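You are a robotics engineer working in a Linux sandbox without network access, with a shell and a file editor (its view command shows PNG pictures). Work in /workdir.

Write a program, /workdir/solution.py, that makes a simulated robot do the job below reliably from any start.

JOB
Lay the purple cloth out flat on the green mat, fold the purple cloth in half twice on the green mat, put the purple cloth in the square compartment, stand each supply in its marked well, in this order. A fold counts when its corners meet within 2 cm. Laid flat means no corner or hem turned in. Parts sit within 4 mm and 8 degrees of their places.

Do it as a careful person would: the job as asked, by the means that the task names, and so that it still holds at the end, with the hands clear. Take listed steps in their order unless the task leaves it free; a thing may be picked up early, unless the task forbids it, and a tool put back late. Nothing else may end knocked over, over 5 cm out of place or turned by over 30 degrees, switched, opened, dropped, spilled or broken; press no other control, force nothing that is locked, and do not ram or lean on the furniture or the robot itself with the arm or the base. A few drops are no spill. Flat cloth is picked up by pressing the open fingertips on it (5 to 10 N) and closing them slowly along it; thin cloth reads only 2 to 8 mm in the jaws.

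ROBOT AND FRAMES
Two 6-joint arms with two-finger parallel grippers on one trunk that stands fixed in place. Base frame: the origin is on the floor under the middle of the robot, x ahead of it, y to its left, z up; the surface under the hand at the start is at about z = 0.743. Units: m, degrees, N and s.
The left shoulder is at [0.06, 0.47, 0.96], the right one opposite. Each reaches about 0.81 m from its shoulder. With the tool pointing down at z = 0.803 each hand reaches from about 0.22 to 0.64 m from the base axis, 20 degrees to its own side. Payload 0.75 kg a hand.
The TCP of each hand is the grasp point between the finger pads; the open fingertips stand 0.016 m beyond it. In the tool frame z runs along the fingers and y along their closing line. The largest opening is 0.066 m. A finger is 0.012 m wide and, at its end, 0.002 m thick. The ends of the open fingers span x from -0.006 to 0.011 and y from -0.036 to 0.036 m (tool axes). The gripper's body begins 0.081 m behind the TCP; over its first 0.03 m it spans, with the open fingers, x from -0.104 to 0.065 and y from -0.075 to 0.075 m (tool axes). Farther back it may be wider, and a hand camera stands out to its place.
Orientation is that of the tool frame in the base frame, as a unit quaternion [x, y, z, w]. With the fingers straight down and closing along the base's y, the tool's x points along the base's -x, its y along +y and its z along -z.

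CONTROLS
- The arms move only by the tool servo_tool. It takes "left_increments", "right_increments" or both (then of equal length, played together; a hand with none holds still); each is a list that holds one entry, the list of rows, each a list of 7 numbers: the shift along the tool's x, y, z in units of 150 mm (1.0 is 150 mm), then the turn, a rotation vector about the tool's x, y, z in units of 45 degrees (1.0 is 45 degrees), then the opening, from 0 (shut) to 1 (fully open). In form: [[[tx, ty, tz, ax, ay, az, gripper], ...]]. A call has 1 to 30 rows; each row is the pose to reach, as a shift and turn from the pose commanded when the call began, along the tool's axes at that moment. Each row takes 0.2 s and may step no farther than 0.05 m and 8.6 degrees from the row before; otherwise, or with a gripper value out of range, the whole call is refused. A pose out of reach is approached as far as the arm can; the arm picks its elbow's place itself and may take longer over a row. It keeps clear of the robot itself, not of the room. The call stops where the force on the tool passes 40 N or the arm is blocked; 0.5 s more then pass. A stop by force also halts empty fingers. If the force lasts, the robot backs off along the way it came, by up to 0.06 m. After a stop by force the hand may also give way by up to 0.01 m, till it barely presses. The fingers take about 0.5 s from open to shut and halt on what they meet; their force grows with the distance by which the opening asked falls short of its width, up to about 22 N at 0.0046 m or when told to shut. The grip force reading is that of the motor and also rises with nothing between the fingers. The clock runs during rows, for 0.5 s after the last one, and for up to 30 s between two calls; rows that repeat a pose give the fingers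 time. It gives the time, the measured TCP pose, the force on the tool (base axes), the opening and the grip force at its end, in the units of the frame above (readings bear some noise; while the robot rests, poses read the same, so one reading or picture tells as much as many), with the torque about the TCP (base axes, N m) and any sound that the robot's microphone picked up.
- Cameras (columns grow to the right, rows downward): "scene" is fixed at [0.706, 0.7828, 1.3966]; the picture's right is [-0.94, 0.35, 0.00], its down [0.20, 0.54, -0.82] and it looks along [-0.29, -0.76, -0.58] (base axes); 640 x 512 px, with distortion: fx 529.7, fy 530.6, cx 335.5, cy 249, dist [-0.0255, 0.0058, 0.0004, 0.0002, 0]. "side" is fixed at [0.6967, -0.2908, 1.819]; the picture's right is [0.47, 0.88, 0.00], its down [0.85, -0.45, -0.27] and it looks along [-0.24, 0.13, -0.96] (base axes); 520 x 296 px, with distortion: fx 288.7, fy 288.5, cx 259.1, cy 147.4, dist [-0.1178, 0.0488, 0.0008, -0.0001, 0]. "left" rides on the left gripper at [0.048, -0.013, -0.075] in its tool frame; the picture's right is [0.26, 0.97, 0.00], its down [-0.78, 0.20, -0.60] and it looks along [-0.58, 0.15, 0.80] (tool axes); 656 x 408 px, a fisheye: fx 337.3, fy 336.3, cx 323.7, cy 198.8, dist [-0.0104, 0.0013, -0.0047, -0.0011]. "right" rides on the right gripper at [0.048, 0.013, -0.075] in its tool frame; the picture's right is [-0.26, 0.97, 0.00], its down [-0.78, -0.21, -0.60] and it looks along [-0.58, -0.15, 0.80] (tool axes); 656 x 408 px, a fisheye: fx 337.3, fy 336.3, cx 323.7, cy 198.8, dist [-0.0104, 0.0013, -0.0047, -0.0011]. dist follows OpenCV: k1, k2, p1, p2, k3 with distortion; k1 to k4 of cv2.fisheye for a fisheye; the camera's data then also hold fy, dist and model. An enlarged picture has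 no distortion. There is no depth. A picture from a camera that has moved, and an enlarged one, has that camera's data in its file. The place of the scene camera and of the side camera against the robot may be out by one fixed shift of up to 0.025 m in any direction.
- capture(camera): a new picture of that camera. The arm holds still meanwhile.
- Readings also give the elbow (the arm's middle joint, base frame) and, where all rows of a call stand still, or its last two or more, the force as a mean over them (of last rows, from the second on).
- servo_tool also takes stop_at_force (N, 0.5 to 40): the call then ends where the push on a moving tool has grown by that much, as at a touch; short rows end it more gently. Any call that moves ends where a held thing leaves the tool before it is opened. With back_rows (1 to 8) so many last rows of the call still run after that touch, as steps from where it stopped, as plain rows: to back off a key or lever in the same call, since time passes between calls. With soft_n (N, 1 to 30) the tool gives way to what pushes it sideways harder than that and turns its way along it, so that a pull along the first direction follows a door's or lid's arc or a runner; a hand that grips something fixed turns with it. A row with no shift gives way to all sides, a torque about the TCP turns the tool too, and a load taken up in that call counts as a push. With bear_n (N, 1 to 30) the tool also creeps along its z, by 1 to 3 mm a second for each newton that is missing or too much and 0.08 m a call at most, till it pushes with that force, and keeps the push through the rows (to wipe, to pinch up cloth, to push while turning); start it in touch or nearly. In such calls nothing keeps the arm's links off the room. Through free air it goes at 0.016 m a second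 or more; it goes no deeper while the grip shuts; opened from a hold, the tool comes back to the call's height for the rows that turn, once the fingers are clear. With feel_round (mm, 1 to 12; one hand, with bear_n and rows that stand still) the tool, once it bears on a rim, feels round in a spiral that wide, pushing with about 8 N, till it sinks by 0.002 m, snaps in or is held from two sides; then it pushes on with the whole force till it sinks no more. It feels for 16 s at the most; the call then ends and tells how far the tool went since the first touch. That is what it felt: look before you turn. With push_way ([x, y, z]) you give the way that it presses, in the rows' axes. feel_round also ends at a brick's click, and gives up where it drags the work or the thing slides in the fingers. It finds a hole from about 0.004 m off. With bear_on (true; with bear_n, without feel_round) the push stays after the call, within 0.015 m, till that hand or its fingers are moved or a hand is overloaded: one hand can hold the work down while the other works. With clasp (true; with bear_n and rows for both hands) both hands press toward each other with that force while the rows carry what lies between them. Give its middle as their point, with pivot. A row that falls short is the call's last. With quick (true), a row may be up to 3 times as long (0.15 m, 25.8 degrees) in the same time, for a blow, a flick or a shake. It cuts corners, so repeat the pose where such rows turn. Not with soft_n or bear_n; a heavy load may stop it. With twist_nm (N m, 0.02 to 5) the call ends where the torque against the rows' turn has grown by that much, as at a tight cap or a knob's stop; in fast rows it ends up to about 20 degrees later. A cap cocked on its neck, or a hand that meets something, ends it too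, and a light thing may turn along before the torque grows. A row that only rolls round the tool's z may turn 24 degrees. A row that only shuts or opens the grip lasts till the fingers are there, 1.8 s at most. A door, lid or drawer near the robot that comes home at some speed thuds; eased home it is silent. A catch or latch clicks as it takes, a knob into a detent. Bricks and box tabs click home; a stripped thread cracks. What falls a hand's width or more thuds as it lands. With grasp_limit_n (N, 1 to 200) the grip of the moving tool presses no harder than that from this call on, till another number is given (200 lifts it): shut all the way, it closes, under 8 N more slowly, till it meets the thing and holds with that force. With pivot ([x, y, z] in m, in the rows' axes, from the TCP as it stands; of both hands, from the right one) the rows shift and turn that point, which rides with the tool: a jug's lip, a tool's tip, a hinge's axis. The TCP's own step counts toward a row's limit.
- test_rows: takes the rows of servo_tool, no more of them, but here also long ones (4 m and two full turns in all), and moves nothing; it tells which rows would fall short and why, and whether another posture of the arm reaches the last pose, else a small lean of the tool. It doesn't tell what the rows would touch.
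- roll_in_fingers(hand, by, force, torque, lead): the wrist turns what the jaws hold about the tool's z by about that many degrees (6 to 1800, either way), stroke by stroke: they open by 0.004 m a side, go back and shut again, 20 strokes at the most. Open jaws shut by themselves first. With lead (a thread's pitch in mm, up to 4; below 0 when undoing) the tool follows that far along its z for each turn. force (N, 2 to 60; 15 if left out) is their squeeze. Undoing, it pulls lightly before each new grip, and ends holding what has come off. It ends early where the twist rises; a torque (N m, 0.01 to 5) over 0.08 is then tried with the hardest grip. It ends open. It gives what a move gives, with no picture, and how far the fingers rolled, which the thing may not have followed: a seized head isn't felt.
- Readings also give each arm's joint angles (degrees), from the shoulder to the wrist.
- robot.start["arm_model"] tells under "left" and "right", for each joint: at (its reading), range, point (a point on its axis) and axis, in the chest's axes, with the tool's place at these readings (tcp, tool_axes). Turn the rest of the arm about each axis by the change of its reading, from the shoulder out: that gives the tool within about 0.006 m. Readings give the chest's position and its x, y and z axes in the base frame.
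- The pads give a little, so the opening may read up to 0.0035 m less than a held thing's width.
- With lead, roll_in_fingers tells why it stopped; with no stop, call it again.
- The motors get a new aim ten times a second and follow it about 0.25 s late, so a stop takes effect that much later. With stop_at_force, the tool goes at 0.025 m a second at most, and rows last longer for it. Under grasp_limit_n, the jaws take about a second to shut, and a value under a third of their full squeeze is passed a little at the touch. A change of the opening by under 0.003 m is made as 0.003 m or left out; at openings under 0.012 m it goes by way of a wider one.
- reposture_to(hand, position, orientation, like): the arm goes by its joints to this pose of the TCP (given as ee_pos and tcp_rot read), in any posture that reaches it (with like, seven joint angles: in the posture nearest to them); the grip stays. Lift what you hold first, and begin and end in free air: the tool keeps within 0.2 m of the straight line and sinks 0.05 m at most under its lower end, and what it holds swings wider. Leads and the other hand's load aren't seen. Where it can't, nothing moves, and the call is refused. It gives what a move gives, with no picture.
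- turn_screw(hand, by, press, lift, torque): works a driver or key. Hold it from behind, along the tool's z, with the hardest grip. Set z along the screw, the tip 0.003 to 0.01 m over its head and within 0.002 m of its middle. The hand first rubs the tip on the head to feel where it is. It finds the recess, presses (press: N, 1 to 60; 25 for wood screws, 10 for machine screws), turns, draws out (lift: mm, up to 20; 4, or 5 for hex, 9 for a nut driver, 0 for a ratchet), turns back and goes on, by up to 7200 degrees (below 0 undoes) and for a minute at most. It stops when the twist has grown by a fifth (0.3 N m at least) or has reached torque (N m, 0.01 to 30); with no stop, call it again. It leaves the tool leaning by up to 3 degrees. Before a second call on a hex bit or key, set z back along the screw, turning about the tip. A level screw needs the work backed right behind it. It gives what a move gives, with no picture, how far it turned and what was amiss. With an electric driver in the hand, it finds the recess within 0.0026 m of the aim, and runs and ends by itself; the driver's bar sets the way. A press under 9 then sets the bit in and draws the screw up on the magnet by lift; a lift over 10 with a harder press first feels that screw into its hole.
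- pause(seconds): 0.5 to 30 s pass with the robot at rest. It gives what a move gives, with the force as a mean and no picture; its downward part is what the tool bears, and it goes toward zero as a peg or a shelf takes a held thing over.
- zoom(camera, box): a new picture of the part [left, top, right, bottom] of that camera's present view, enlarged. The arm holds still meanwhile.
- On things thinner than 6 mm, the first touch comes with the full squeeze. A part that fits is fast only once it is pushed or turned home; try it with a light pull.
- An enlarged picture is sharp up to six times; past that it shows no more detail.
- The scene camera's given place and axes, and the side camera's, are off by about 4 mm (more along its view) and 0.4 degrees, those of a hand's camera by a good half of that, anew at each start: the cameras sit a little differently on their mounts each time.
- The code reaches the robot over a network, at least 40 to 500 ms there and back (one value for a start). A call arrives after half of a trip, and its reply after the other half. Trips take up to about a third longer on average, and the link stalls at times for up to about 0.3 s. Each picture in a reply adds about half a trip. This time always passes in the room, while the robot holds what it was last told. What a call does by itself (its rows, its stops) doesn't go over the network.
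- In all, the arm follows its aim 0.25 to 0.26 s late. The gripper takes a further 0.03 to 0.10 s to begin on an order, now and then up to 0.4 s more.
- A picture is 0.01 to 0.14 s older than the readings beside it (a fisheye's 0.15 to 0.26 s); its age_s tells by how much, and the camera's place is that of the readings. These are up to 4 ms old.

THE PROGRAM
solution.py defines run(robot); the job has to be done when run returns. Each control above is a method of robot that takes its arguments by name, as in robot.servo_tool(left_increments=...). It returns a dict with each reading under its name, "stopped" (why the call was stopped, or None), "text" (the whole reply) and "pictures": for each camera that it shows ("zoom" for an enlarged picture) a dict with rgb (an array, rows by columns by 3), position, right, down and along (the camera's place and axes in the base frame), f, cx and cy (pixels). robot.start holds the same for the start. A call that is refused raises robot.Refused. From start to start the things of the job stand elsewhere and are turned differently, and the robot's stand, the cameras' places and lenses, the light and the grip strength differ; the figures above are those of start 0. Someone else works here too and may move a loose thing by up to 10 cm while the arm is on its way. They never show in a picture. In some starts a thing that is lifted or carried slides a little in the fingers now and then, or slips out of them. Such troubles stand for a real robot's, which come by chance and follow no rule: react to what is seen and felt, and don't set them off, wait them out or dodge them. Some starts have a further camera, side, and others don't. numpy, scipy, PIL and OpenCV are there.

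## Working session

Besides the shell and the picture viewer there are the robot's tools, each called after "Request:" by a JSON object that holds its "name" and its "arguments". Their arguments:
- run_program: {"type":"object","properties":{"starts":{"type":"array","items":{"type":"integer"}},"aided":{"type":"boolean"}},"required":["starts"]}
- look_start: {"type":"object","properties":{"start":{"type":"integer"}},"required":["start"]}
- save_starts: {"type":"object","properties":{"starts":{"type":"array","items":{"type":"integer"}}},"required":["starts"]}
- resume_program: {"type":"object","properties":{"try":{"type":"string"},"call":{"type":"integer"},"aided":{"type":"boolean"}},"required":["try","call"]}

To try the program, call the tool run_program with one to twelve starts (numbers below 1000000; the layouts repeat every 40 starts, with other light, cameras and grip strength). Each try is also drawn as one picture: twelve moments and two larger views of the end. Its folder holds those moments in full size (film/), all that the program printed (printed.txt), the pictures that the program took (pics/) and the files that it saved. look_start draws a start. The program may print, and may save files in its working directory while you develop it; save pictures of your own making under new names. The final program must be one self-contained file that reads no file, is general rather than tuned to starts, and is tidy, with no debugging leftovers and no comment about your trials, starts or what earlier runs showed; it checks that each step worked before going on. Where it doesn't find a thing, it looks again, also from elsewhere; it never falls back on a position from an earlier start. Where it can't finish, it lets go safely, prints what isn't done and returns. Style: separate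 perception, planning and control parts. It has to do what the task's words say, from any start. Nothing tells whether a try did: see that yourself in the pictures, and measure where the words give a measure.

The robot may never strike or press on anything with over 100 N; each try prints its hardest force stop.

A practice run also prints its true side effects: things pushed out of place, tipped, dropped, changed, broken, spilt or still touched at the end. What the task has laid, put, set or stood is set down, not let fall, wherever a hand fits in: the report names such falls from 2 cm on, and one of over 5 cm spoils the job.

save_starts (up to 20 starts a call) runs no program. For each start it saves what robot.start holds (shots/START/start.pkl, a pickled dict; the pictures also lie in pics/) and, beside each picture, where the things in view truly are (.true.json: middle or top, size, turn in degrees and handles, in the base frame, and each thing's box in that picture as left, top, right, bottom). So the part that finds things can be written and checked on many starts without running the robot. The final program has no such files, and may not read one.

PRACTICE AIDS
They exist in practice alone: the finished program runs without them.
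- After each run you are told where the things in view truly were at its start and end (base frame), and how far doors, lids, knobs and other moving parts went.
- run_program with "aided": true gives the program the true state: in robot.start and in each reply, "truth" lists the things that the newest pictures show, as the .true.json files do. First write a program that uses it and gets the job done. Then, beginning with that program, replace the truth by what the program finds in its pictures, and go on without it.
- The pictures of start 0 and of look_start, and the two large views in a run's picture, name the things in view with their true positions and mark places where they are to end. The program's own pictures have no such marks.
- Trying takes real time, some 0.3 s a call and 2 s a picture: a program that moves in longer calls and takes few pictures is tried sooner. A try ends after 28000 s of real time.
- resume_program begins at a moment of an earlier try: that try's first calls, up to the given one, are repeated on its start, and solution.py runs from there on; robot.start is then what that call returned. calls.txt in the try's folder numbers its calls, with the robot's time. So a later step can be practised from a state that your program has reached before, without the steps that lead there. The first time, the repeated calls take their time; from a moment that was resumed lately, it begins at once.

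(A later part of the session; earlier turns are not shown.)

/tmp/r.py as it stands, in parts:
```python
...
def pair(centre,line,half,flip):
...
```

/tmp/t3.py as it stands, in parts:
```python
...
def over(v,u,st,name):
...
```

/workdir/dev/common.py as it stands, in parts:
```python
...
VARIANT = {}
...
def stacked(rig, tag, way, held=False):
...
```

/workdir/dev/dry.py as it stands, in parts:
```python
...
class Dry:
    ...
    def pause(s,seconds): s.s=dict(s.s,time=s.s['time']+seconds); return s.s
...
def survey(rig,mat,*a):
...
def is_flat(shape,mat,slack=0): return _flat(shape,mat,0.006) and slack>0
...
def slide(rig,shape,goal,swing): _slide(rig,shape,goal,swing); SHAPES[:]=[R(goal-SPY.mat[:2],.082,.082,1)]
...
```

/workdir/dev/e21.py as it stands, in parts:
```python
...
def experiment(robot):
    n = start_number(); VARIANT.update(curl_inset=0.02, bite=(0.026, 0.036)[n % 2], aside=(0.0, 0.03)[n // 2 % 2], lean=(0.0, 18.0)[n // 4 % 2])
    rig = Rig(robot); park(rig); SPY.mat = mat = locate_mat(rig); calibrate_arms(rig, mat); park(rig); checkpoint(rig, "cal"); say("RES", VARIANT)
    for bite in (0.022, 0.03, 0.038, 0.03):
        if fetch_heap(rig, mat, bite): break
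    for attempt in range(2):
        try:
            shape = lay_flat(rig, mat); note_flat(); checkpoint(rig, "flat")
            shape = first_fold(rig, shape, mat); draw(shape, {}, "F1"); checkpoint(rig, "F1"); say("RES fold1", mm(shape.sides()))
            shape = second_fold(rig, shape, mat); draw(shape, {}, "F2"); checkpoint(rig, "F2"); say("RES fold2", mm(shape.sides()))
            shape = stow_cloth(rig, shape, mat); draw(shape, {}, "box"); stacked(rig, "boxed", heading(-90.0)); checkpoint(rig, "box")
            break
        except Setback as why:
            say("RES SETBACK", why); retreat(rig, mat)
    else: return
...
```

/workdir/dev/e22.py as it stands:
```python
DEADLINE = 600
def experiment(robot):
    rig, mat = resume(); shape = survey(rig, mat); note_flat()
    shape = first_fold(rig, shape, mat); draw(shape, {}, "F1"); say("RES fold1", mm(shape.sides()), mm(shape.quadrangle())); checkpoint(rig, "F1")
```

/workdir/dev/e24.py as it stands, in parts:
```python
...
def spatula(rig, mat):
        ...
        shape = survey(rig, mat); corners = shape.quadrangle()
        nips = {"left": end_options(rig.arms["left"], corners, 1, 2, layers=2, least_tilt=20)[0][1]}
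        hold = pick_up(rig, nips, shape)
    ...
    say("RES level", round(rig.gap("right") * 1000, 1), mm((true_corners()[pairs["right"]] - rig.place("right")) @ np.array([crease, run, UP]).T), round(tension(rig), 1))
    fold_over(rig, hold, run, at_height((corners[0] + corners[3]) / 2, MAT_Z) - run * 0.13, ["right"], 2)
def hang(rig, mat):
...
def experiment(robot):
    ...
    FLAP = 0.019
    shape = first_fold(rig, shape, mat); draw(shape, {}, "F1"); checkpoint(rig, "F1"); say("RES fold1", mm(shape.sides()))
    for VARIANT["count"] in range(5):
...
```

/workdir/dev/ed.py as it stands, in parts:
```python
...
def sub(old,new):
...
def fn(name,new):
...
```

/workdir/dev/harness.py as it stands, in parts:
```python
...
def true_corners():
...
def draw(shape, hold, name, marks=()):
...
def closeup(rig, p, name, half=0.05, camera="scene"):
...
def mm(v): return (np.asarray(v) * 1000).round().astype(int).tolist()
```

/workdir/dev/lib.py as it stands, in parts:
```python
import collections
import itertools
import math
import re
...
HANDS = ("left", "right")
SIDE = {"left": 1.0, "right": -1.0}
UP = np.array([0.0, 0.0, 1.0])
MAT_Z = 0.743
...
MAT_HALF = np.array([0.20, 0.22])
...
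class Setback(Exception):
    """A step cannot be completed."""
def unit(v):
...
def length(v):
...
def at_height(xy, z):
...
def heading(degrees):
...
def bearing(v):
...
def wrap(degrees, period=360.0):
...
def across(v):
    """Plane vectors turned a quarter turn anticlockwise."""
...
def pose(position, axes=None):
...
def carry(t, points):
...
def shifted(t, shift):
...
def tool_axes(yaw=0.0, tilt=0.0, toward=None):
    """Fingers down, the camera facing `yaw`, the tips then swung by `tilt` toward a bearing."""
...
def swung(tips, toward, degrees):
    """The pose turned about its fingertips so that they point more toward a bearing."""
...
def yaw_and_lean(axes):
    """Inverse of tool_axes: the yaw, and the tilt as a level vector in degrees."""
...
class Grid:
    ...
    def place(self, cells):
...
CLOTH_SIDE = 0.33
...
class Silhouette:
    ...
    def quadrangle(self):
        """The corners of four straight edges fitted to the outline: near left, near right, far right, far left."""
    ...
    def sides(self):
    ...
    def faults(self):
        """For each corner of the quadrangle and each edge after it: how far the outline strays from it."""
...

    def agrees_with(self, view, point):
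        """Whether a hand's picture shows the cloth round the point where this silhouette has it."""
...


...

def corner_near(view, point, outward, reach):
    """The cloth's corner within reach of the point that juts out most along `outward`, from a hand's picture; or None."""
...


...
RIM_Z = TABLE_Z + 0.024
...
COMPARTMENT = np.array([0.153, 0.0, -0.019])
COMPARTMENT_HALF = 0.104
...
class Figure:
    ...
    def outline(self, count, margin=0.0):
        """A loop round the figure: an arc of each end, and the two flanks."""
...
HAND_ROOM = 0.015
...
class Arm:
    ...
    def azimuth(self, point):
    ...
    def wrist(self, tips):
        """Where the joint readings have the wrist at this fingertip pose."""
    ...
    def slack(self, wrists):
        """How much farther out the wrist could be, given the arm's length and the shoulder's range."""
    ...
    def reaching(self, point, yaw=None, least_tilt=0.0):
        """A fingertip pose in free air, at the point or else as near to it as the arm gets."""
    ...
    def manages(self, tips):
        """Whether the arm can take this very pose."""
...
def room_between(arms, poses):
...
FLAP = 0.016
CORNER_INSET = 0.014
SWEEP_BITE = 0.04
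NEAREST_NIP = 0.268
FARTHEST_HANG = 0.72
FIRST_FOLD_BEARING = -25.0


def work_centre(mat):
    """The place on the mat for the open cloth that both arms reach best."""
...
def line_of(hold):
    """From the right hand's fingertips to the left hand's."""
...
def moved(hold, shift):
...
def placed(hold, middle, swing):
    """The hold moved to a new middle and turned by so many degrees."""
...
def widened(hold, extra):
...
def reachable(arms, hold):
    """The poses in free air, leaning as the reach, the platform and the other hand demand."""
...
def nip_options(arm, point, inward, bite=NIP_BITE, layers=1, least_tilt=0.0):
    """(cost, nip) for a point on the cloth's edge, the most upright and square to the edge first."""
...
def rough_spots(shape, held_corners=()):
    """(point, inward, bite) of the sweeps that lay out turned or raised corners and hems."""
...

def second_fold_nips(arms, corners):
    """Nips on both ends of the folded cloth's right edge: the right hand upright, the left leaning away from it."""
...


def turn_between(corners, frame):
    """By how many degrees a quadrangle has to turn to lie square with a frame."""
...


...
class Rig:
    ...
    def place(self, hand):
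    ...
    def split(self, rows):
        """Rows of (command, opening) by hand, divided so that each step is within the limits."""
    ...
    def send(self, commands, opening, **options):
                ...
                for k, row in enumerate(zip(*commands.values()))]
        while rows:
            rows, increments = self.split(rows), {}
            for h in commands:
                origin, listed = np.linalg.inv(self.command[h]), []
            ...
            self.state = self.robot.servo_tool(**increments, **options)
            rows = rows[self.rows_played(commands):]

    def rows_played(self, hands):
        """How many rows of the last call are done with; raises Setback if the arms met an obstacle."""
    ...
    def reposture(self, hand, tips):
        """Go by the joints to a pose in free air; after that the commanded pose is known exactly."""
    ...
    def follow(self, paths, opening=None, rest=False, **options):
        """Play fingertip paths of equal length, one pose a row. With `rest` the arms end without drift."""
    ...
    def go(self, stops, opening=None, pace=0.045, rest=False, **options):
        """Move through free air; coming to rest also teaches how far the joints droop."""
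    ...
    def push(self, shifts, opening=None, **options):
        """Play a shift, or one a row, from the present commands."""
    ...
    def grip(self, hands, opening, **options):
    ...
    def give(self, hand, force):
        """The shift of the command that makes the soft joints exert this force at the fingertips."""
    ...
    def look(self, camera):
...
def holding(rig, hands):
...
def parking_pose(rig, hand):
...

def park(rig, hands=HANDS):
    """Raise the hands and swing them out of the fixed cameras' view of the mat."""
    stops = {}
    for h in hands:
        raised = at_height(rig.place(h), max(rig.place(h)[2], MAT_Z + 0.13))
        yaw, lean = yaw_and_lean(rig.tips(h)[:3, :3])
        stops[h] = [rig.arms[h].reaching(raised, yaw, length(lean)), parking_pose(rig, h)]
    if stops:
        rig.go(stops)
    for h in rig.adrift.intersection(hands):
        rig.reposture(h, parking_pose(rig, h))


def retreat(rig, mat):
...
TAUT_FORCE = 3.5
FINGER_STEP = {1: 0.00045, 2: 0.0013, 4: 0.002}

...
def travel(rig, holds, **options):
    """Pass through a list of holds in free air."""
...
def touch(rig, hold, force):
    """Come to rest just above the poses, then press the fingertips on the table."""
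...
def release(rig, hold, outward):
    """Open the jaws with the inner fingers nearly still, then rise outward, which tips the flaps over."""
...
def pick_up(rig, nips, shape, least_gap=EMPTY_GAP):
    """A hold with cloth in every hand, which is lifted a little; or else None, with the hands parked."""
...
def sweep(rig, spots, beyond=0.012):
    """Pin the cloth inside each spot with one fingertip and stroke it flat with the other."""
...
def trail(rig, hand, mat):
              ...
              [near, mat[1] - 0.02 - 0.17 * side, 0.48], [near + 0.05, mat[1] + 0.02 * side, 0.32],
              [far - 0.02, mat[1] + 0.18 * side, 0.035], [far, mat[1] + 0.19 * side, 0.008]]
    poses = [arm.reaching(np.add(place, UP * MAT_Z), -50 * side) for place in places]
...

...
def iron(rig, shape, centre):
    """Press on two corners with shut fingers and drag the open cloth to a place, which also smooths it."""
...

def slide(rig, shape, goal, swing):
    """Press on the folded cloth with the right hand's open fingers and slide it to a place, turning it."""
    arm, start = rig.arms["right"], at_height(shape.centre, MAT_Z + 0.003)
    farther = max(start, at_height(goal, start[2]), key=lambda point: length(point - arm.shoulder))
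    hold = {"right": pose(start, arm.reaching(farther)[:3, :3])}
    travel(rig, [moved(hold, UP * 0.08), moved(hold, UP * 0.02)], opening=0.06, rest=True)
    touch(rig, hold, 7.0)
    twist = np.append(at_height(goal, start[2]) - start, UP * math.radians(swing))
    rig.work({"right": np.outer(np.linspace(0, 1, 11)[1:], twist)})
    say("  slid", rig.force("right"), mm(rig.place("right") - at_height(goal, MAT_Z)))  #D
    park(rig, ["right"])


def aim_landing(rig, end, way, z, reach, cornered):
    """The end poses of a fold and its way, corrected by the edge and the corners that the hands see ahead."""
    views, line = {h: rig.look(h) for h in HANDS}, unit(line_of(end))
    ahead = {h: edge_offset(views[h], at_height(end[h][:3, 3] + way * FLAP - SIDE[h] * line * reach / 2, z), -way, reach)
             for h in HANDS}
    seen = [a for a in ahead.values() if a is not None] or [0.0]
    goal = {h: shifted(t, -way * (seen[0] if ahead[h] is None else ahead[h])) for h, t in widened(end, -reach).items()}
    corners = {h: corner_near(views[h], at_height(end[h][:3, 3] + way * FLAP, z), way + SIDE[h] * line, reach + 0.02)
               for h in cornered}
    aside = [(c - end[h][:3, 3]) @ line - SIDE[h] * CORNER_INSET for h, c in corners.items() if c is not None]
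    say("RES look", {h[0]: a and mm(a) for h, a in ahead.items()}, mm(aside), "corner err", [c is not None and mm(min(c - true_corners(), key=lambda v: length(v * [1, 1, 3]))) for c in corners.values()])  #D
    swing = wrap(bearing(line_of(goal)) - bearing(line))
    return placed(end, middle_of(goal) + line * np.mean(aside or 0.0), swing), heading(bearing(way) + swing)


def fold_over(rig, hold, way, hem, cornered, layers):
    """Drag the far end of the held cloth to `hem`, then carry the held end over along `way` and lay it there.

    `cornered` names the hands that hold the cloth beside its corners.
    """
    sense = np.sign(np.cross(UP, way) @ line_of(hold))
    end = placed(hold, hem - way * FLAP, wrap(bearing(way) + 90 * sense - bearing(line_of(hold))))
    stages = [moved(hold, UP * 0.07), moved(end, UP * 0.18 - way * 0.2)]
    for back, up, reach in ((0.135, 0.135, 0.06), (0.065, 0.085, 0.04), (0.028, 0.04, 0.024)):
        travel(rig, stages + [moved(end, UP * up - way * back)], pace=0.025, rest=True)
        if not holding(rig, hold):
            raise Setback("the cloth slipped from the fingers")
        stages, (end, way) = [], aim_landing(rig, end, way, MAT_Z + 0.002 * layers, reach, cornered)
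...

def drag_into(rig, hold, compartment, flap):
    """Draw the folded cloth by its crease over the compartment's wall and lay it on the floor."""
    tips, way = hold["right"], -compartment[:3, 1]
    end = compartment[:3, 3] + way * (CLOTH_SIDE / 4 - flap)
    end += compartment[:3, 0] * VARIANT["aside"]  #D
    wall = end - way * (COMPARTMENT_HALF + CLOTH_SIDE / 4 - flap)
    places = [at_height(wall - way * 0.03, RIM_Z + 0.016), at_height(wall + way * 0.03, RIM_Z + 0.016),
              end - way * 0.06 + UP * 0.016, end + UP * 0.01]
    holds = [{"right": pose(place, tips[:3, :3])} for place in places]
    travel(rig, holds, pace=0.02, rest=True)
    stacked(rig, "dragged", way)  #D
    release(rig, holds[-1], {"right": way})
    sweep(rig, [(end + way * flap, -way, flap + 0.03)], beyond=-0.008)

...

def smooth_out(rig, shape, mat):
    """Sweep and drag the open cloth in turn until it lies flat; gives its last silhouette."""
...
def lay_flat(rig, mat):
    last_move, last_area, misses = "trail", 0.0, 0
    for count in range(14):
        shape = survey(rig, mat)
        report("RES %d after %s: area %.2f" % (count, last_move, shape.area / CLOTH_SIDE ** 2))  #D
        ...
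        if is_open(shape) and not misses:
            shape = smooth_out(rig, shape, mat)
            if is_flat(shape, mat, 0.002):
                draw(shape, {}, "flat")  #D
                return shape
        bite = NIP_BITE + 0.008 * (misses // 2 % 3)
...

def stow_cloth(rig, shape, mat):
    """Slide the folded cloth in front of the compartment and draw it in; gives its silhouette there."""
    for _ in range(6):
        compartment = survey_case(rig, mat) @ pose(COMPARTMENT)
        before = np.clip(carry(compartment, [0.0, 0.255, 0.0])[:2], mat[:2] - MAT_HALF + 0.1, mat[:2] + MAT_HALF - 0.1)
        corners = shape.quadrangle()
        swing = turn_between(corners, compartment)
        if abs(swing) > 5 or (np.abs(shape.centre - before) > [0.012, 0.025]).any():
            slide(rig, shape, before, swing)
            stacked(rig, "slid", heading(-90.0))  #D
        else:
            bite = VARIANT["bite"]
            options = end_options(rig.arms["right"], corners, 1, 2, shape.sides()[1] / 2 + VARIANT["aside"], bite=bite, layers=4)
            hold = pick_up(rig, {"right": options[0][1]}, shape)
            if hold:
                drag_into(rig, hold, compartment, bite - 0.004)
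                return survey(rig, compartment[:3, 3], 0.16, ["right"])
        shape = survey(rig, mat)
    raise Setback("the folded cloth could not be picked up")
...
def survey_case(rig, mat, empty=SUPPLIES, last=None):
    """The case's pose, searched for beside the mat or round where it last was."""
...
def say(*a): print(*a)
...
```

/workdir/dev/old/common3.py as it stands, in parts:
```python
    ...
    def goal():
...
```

```bash
cd /workdir/dev; cp -r src old/src_run034; mv e21.py e22.py e23.py e24.py old/; cat ed.py; cat > /tmp/e.py <<'E'
from ed import *
sub('''        while rows:
            rows, increments = self.split(rows), {}
''','''        rows, stalls = self.split(rows), 0
        while rows:
            increments, count = {}, len(rows)
''')
sub('''            rows = rows[self.rows_played(commands):]
''','''            rows = self.split(rows[self.rows_played(commands):])
            stalls += len(rows) >= count
            if stalls > 3:
                raise Setback("an arm cannot go on")
''')
fn('park','''def park(rig, hands=HANDS):
    """Raise the hands and swing them out of the fixed cameras' view of the mat."""
    stops = {}
    for h in hands:
        raised = at_height(rig.place(h), max(rig.place(h)[2], MAT_Z + 0.13))
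        yaw, lean = yaw_and_lean(rig.tips(h)[:3, :3])
        stops[h] = [rig.arms[h].reaching(raised, yaw, length(lean)), parking_pose(rig, h)]
    if stops:
        with contextlib.suppress(Setback):
            rig.go(stops)
    for h in rig.adrift.intersection(hands):
        rig.reposture(h, parking_pose(rig, h))
''')
sub('import collections\n','import collections\nimport contextlib\n')
sub('FINGER_STEP = {1: 0.00045, 2: 0.0013, 4: 0.002}','FINGER_STEP = {1: 0.0007, 4: 0.002}\nPINCH_OPENING = 0.045')
sub('''    def agrees_with(self, view, point):''','''    def tip_widths(self):
        """How wide the outline is just behind its farthest point toward each corner of the quadrangle."""
        corners, widths = self.quadrangle(), []
        for outward in unit(corners - corners.mean(0)):
            reach = self.outline @ outward
            widths.append(np.ptp(self.outline[reach > reach.max() - 0.005] @ across(outward)))
        return np.array(widths)

    def agrees_with(self, view, point):''')
fn('corner_near','')
fn('second_fold_nips','')
fn('aim_landing','')
fn('fold_over','')
fn('first_fold','')
sub('NEAREST_NIP = 0.268\n','')
sub('FIRST_FOLD_BEARING = -25.0\n','')
sub('CORNER_INSET = 0.014\nSWEEP_BITE = 0.04\n','PINCH_INSET = 0.017\n')
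fn('is_flat','''def is_flat(shape, slack=0.0):
    """Whether no corner or hem is turned in. A corner that merely curls up looks short too, but stays pointed."""
    blunt, wavy = shape.faults()
    blunt += 0.3 * np.maximum(shape.tip_widths() - 0.02, 0.0)
    return shape.sides().min() > 0.324 - slack and blunt.max() < 0.0105 + slack and wavy.max() < 0.0065 + slack


def is_on_mat(shape, mat):
    return (np.abs(shape.quadrangle() - mat[:2]) < MAT_HALF + 0.003).all()
''')
fn('end_options','''def crease_ends(arms, corners):
    """The hold on the middles of a quadrangle's left and right edges, with the hands as upright as can be; or None."""
    ends = {"left": at_height(corners[0] + corners[3], 2 * MAT_Z) / 2, "right": at_height(corners[1] + corners[2], 2 * MAT_Z) / 2}
    line = unit(ends["left"] - ends["right"])
    for tilts in sorted(itertools.product(range(0, 43, 3), repeat=2), key=lambda pair: pair[0] ** 2 + 4 * pair[1] ** 2):
        hold = {h: pose(ends[h] - SIDE[h] * line * PINCH_INSET, tool_axes(bearing(-line), SIDE[h] * tilt))
                for h, tilt in zip(HANDS, tilts)}
        if room_between(arms, hold) > HAND_ROOM and all(arms[h].manages(hold[h]) for h in HANDS):
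            return hold
    return None


def rolled(arms, hold, toward, degrees):
    """The hold with the fingertips swung toward a bearing by so much, or by as much as the reach demands."""
    for angle in np.arange(degrees, 61.0, 2.0):
        poses = {h: swung(tips, toward, angle) for h, tips in hold.items()}
        if all(arms[h].slack(arms[h].wrist(tips)) >= -0.002 for h, tips in poses.items()):
            break
    return poses


def sliding_course(arm, start, goal, swing):
    """Poses with level fingertips that go from start to goal and turn by so many degrees, leaning the least."""
    yaw, shares = arm.azimuth((start + goal) / 2) - swing / 2, np.linspace(0, 1, 8 + int(abs(swing) / 5))
    for tilt in range(0, 43, 3):
        course = [pose(start + share * (goal - start), tool_axes(yaw + share * swing, tilt)) for share in shares]
        if all(map(arm.manages, course)):
            return course
    raise Setback("the cloth is out of reach")
''')
fn('turn_between','''def skew_of(corners):
    """By how many degrees a quadrangle is turned from lying square with the table."""
    return bearing(corners[2] + corners[3] - corners[0] - corners[1] - across(corners[0] + corners[3] - corners[1] - corners[2]))
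''')
fn('slide','''def slide(rig, shape, goal, swing):
    """Press on the cloth's middle with the right hand's open fingers and slide it to a place, turning it."""
    course = sliding_course(rig.arms["right"], at_height(shape.centre, MAT_Z + 0.002), at_height(goal, MAT_Z + 0.002), swing)
    hold = {"right": course[0]}
    travel(rig, [moved(hold, UP * 0.08), moved(hold, UP * 0.02)], opening=0.06, rest=True)
    touch(rig, hold, 7.0)
    sink = UP * (rig.place("right")[2] - course[0][2, 3]) + rig.give("right", -UP * 7.0)
    rig.follow({"right": [shifted(tips, sink) for tips in course[1:]]})
    say("RES slid", round(swing), rig.force("right").round(), mm(rig.place("right") - at_height(goal, MAT_Z)))  #D
    park(rig, ["right"])


def pinch(rig, hold, opening, force):
    """Press the open fingertips on the cloth and close them along it, which raises a ridge between the jaws."""
    touch(rig, hold, force)
    rig.grip(hold, np.linspace(opening - 0.004, 0.010, 10))
    rig.push({h: [rig.give(h, UP * force * ease) for ease in (0.3, 0.6, 1.0)] for h in hold}, 0.0)


def unpinch(rig, hold, opening):
    """Smooth the ridge out again by opening the fingers on the cloth."""
    rig.push({h: [rig.give(h, -UP * 6.0)] * 10 for h in hold}, np.linspace(0.008, opening + 0.006, 10))
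    park(rig)


def hang_and_lay(rig, hold, crease):
    """Lift the cloth by the ends of its new crease until the halves hang together, and draw it down on the mat."""
    way, end = heading(180.0), placed(hold, crease, wrap(90 - bearing(line_of(hold))))
    course = [rolled(rig.arms, moved(end, UP * up - way * back), 0.0, roll)
              for back, up, roll in ((0.24, 0.175, 0), (0.22, 0.15, 0), (0.13, 0.11, 8), (0.045, 0.035, 20), (0.0, 0.0, 20))]
    travel(rig, [rolled(rig.arms, moved(hold, UP * 0.18), 0.0, 0.0), course[0]], pace=0.03)
    rig.pause(1.0)
    hanging(rig, hold)  #D
    if not holding(rig, hold):
        raise Setback("the cloth slipped from the fingers")
    travel(rig, course[1:], pace=0.03, rest=True)
    stacked(rig, "draped", way)  #D
    leaving = ((0.012, 0.002, 0.0), (0.02, 0.006, 0.002), (0.028, 0.012, 0.008), (0.034, 0.02, 0.02), (0.034, 0.03, 0.05))
    rig.follow({h: [shifted(t, UP * (up + width / 2 * abs(t[2, 1])) + way * out) for width, out, up in leaving]
                for h, t in course[-1].items()}, [width for width, _, _ in leaving])
    park(rig)
''')
fn('release','''def release(rig, hold, outward, room=0.034):
    """Open the jaws with the inner fingers nearly still, then rise outward, which tips the flaps over."""
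    rig.grip(hold, 0.009)
    course = ((0.15, 0.0), (0.3, 0.0), (0.44, 0.001), (0.62, 0.005), (0.82, 0.014), (1.0, 0.045))
    holds = [reachable(rig.arms, {h: shifted(t, outward[h] * room * out - t[:3, 2] * up) for h, t in hold.items()})
             for out, up in course]
    rig.follow({h: [step[h] for step in holds] for h in hold}, np.linspace(0.009, room, 4)[1:])
''')
fn('drag_into','''def drag_into(rig, hold, compartment, flap):
    """Draw the folded cloth by its crease over the compartment's wall and lay it on the floor."""
    tips, way = hold["right"], -compartment[:3, 1]
    wall, end = (compartment[:3, 3] + way * reach for reach in (-COMPARTMENT_HALF, COMPARTMENT_HALF - flap - 0.012))
    places = [at_height(wall - way * 0.03, RIM_Z + 0.016), at_height(wall + way * 0.03, RIM_Z + 0.016),
              end - way * 0.06 + UP * 0.016, end + UP * 0.01]
    holds = [{"right": pose(place, tips[:3, :3])} for place in places]
    travel(rig, holds, pace=0.02, rest=True)
    stacked(rig, "dragged", way)  #D
    release(rig, holds[-1], {"right": way}, 0.02)
    closeup(rig, compartment[:3, 3], "rel", 0.08)  #D
    sweep(rig, [(end + way * flap + UP * 0.003, -way, flap + 0.03)], beyond=-0.008)
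''')
sub('[far - 0.02, mat[1] + 0.18 * side, 0.035], [far, mat[1] + 0.19 * side, 0.008]]','[far - 0.02, mat[1] + 0.17 * side, 0.035], [far, mat[1] + 0.18 * side, 0.008]]')
fn('smooth_out','''def smooth_out(rig, shape, mat, slack):
    """Sweep and drag the open cloth in turn while that promises to get it flat; gives its last silhouette."""
    for count in range(4):
        draw(shape, {}, "smooth%d" % count, [s[0] for s in rough_spots(shape, (0, 1) if count == 0 else ())])  #D
        if count % 2:
            iron(rig, shape, work_centre(mat))
        else:
            sweep(rig, rough_spots(shape, (0, 1) if count == 0 else ()))
        shape = survey(rig, mat)
        say("RES   smoothed", count, mm(shape.faults()), mm(shape.sides()), "open", SPY.truth["purple cloth"]["lies_open"], mm(SPY.truth["purple cloth"]["top_z"] - MAT_Z), mm(true_corners()[:, 2] - MAT_Z))  #D
        tucked = shape.faults()[0].max() > (0.0135 if count else 0.018) + slack or (count and shape.sides().min() < 0.305)
        if is_flat(shape, slack + 0.001 * bool(count)) or tucked:
            break
    return shape


def position(rig, shape, mat, goal, swing, play):
    """Slide the cloth to a place and turn it by so many degrees, to within the play; gives its new silhouette."""
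    wanted = skew_of(shape.quadrangle()) + swing
    for _ in range(4):
        if abs(swing) < 4 and (np.abs(shape.centre - goal[:2]) < play).all():
            break
        slide(rig, shape, goal, swing)
        shape = survey(rig, mat)
        swing = wrap(wanted - skew_of(shape.quadrangle()), 90.0)
        say("RES left over", round(swing), mm(shape.centre - goal[:2]), mm(shape.sides())); draw(shape, {}, "slid")  #D
    return shape
''')
sub('for count in range(14):\n        shape = survey(rig, mat)','for count in range(24):\n        shape, slack = survey(rig, mat), 0.001 * max(count - 8, 0)')
sub('''            shape = smooth_out(rig, shape, mat)
            if is_flat(shape, mat, 0.002):
                draw(shape, {}, "flat")  #D
                return shape''','''            shape = smooth_out(rig, shape, mat, slack)
            if is_flat(shape, slack + 0.001) and not is_on_mat(shape, mat):
                shape = position(rig, shape, mat, work_centre(mat), -skew_of(shape.quadrangle()), 0.008)
            if is_flat(shape, slack + 0.001):
                draw(shape, {}, "flat")  #D
                return shape''')
fn('second_fold','''def fold_in_half(rig, shape, mat, centre, layers):
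    """Fold the cloth along a crease from its left to its right edge and lay it round `centre`; gives its silhouette."""
    for attempt in range(5):
        hold = crease_ends(rig.arms, shape.quadrangle())
        if hold is None:
            break
        opening, force, in_turn = (PINCH_OPENING, 8.0, False) if layers == 1 else VARIANT["pinches"][attempt]
        travel(rig, [moved(hold, UP * 0.09), moved(hold, UP * 0.03)], opening=opening, rest=True)
        if all(shape.agrees_with(rig.look(h), tips[:3, 3]) for h, tips in hold.items()):
            for hands in (("left",), ("right",)) if in_turn else (HANDS,):
                pinch(rig, {h: hold[h] for h in hands}, opening, force)
            if gathered(rig, hold, (opening, force, in_turn), layers):
                hold = widened(hold, 0.003)
                travel(rig, [rolled(rig.arms, moved(hold, UP * 0.06), 0.0, 0.0)], pace=0.02)
                if layers > 1: gathered(rig, hold, "lifted", layers)  #D
                hang_and_lay(rig, hold, centre + [FLAP - CLOTH_SIDE / 4, 0.0, 0.004 + 0.003 * layers])
                return survey(rig, mat)
            unpinch(rig, hold, opening)
        else:
            park(rig)
        shape = survey(rig, mat)
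    raise Setback("the cloth could not be pinched up for folding")
''')
fn('stow_cloth','''def stow_cloth(rig, shape, mat):
    """Turn the folded cloth's crease to the compartment and draw it in; gives its silhouette there."""
    swing = 90.0
    for _ in range(5):
        compartment = survey_case(rig, mat) @ pose(COMPARTMENT)
        before = np.clip(carry(compartment, [0.0, 0.255, 0.0])[:2], mat[:2] - MAT_HALF + 0.1, mat[:2] + MAT_HALF - 0.1)
        swing += bearing(compartment[:3, 0]) - skew_of(shape.quadrangle())
        shape, swing = position(rig, shape, mat, before, swing, [0.01, 0.025]), 0.0
        stacked(rig, "slid", heading(-90.0))  #D
        near, far = at_height(shape.quadrangle()[1:3], MAT_Z)
        options = nip_options(rig.arms["right"], (near + far) / 2, np.cross(UP, unit(far - near)), VARIANT["bite"], layers=4)
        hold = pick_up(rig, options and {"right": options[0][1]}, shape)
        if hold:
            drag_into(rig, hold, compartment, VARIANT["bite"] - 0.004)
            return survey(rig, compartment[:3, 3], 0.16, ["right"])
        shape = survey(rig, mat)
    raise Setback("the folded cloth could not be picked up")
''')
E
python3 - < /tmp/e.py; cat dry.py | cut -c1-240
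```

```text
import re,glob
def _find(text):
    hits=[f for f in sorted(glob.glob('/workdir/dev/src/*.py')) if text in open(f).read()]
    assert len(hits)==1,(text,hits); return hits[0]
def sub(old,new):
    f=_find(old); s=open(f).read(); assert s.count(old)==1,(old,s.count(old)); open(f,'w').write(s.replace(old,new))
def fn(name,new):
    "replace a top-level function or class (new='' deletes it)"
    head=('\ndef %s('%name) if name[0].islower() else '\nclass %s'%name
    f=_find(head); s=open(f).read(); a=s.index(head)+1; m=re.search(r'\n\n\n(?=\S)',s[a:]); b=a+m.end() if m else len(s)
    open(f,'w').write((s[:a]+(new.strip('\n')+'\n\n\n' if new else '')+s[b:]).rstrip('\n')+'\n')
import sys,os,pickle,json,numpy as np
from scipy.spatial.transform import Rotation as Rot
n=int(sys.argv[1]); src=open('/workdir/solution.py').read()
class Dry:
    class Refused(Exception): pass
    def __init__(s):
        s.start=pickle.load(open(f'/workdir/shots/{n%20}/start.pkl','rb')); s.start['truth']=json.load(open(f'/workdir/shots/{n%20}/pics/000_scene.true.json'))['things']; s.s=dict(s.start,text='')
    def servo_tool(s,**kw):
        s.s=dict(s.s)
        for h in('left','right'):
            if h+'_increments' in kw:
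                r=np.array(kw[h+'_increments'][0]); assert len(r)<=30 and np.isfinite(r).all(); q=3 if kw.get('quick') else 1
                p=np.vstack([np.zeros(7),r]); assert np.linalg.norm(np.diff(p[:,:3],axis=0),axis=1).max()*.15<=.05*q
                R=Rot.from_rotvec(p[:,3:6]*45,degrees=True); assert np.degrees((R[:-1].inv()*R[1:]).magnitude()).max()<=8.6*q
                R0=Rot.from_quat(s.s[h+'_tcp_rot']); P=s.s[h+'_ee_pos']+R0.apply(p[:,:3]*.15); Z=(R0*R).apply([0,0,1])
                d=np.linalg.norm(P-.2*Z-[.06,.47 if h=='left' else -.47,.96],axis=1).max()
                if d>0.6: print('OVERREACH',h,round(d,3),'t',s.s['time'],P[-1].round(2))
                s.s[h+'_ee_pos']=list(P[-1]); s.s[h+'_tcp_rot']=list((R0*R[-1]).as_quat()); s.s[h+'_opening']=max(r[-1,6]*.066,.002); k=len(r)
        s.s['time']+=k*.2+.6; return s.s
    def reposture_to(s,hand,position,orientation,like): s.s=dict(s.s); s.s[hand+'_ee_pos']=position; s.s[hand+'_tcp_rot']=orientation; return s.s
    def pause(s,seconds): s.s=dict(s.s,time=s.s['time']+seconds); return s.s
    def capture(s,camera): return dict(text='',pictures={camera:dict(s.start['pictures'][camera])})
    def zoom(s,camera,box): return dict(text='',pictures={'zoom':dict(s.start['pictures'][camera])})
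FAKE='''
SHAPES=[[(-.1,-.1),(.05,-.05),(.1,.1),(-.03,.06)],[(-.12,.13),(-.1,0),(.14,-.17),(.02,.1)],[(.1,.18),(-.14,.02),(.1,-.2)],[(-.15,-.15),(.15,-.15),(.15,.1),(.1,.15),(-.15,.15)],[(-.163,-.163),(.163,-.163),(.163,.163),(-.163,.163)]]
def R(c,a,b,deg): return np.array([(-a,-b),(a,-b),(a,b),(-a,b)])@turn(UP*math.radians(deg))[:2,:2].T+c
_survey=survey
def survey(rig,mat,*a):
    if a and a[0]>0.2: return _survey(rig,mat,*a)
    v=rig.look("side"); p=np.array(SHAPES.pop(0) if len(SHAPES)>1 else SHAPES[0])+(work_centre(mat)-mat)[:2]*(FOLDS[0]==0); v.rgb=np.zeros_like(v.rgb)+MAT_COLOUR.astype(np.float32)
    cv2.fillPoly(v.rgb,[v.project(at_height(p+mat[:2],MAT_Z)).round().astype(np.int32)],(75,40,110)); SPY.robot.start['truth'][:]=[dict(t,own_corners=at_height(p[[0,1,-2,-1]]+SPY.truth['green mat']['top'][:2],MAT_Z+.05),lies_open=1) if t['n
FOLDS=[0]; _fold=fold_over; _flat=is_flat
def is_flat(shape,mat,slack=0): return _flat(shape,mat,0.006) and slack>0
Silhouette.agrees_with=lambda *a:True
_slide=slide
def slide(rig,shape,goal,swing): _slide(rig,shape,goal,swing); SHAPES[:]=[R(goal-SPY.mat[:2],.082,.082,1)]
def check_grip(*a): pass
def sight_supply(rig,hand,supply,near,mat): return Stance(near,UP)
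_fw=fit_wells; _se=is_seated; _fs=fit_supply
def fit_wells(v,c,*a): _fw(v,c,*a); return c,1.0
def is_seated(*a): _se(*a); return True
def fit_supply(v,s,st,*a,**k): _fs(v,s,st,*a,**k); return st,0.9
def fold_over(rig,hold,way,hem,*a):
    r=_fold(rig,hold,way,hem,*a); FOLDS[0]+=1; c=(hem-way*0.07-SPY.mat)[:2]
    SHAPES[:]=[R(c,.082,.165 if FOLDS[0]==1 else .082,-10)]; return r
'''
os.system(f'rm -rf /tmp/dry_start{n}'); os.makedirs(f'/tmp/dry_start{n}'); os.chdir(f'/tmp/dry_start{n}')
g={'__name__':'sol'}; exec(compile(src,'/workdir/solution.py','exec'),g); g['calibrate_arms']=lambda *a:None; exec(FAKE,g); g['run'](Dry()); os.system('tail -n %s log.txt | cut -c1-200'%(sys.argv[2] if len(sys.argv)>2 else 6))
```

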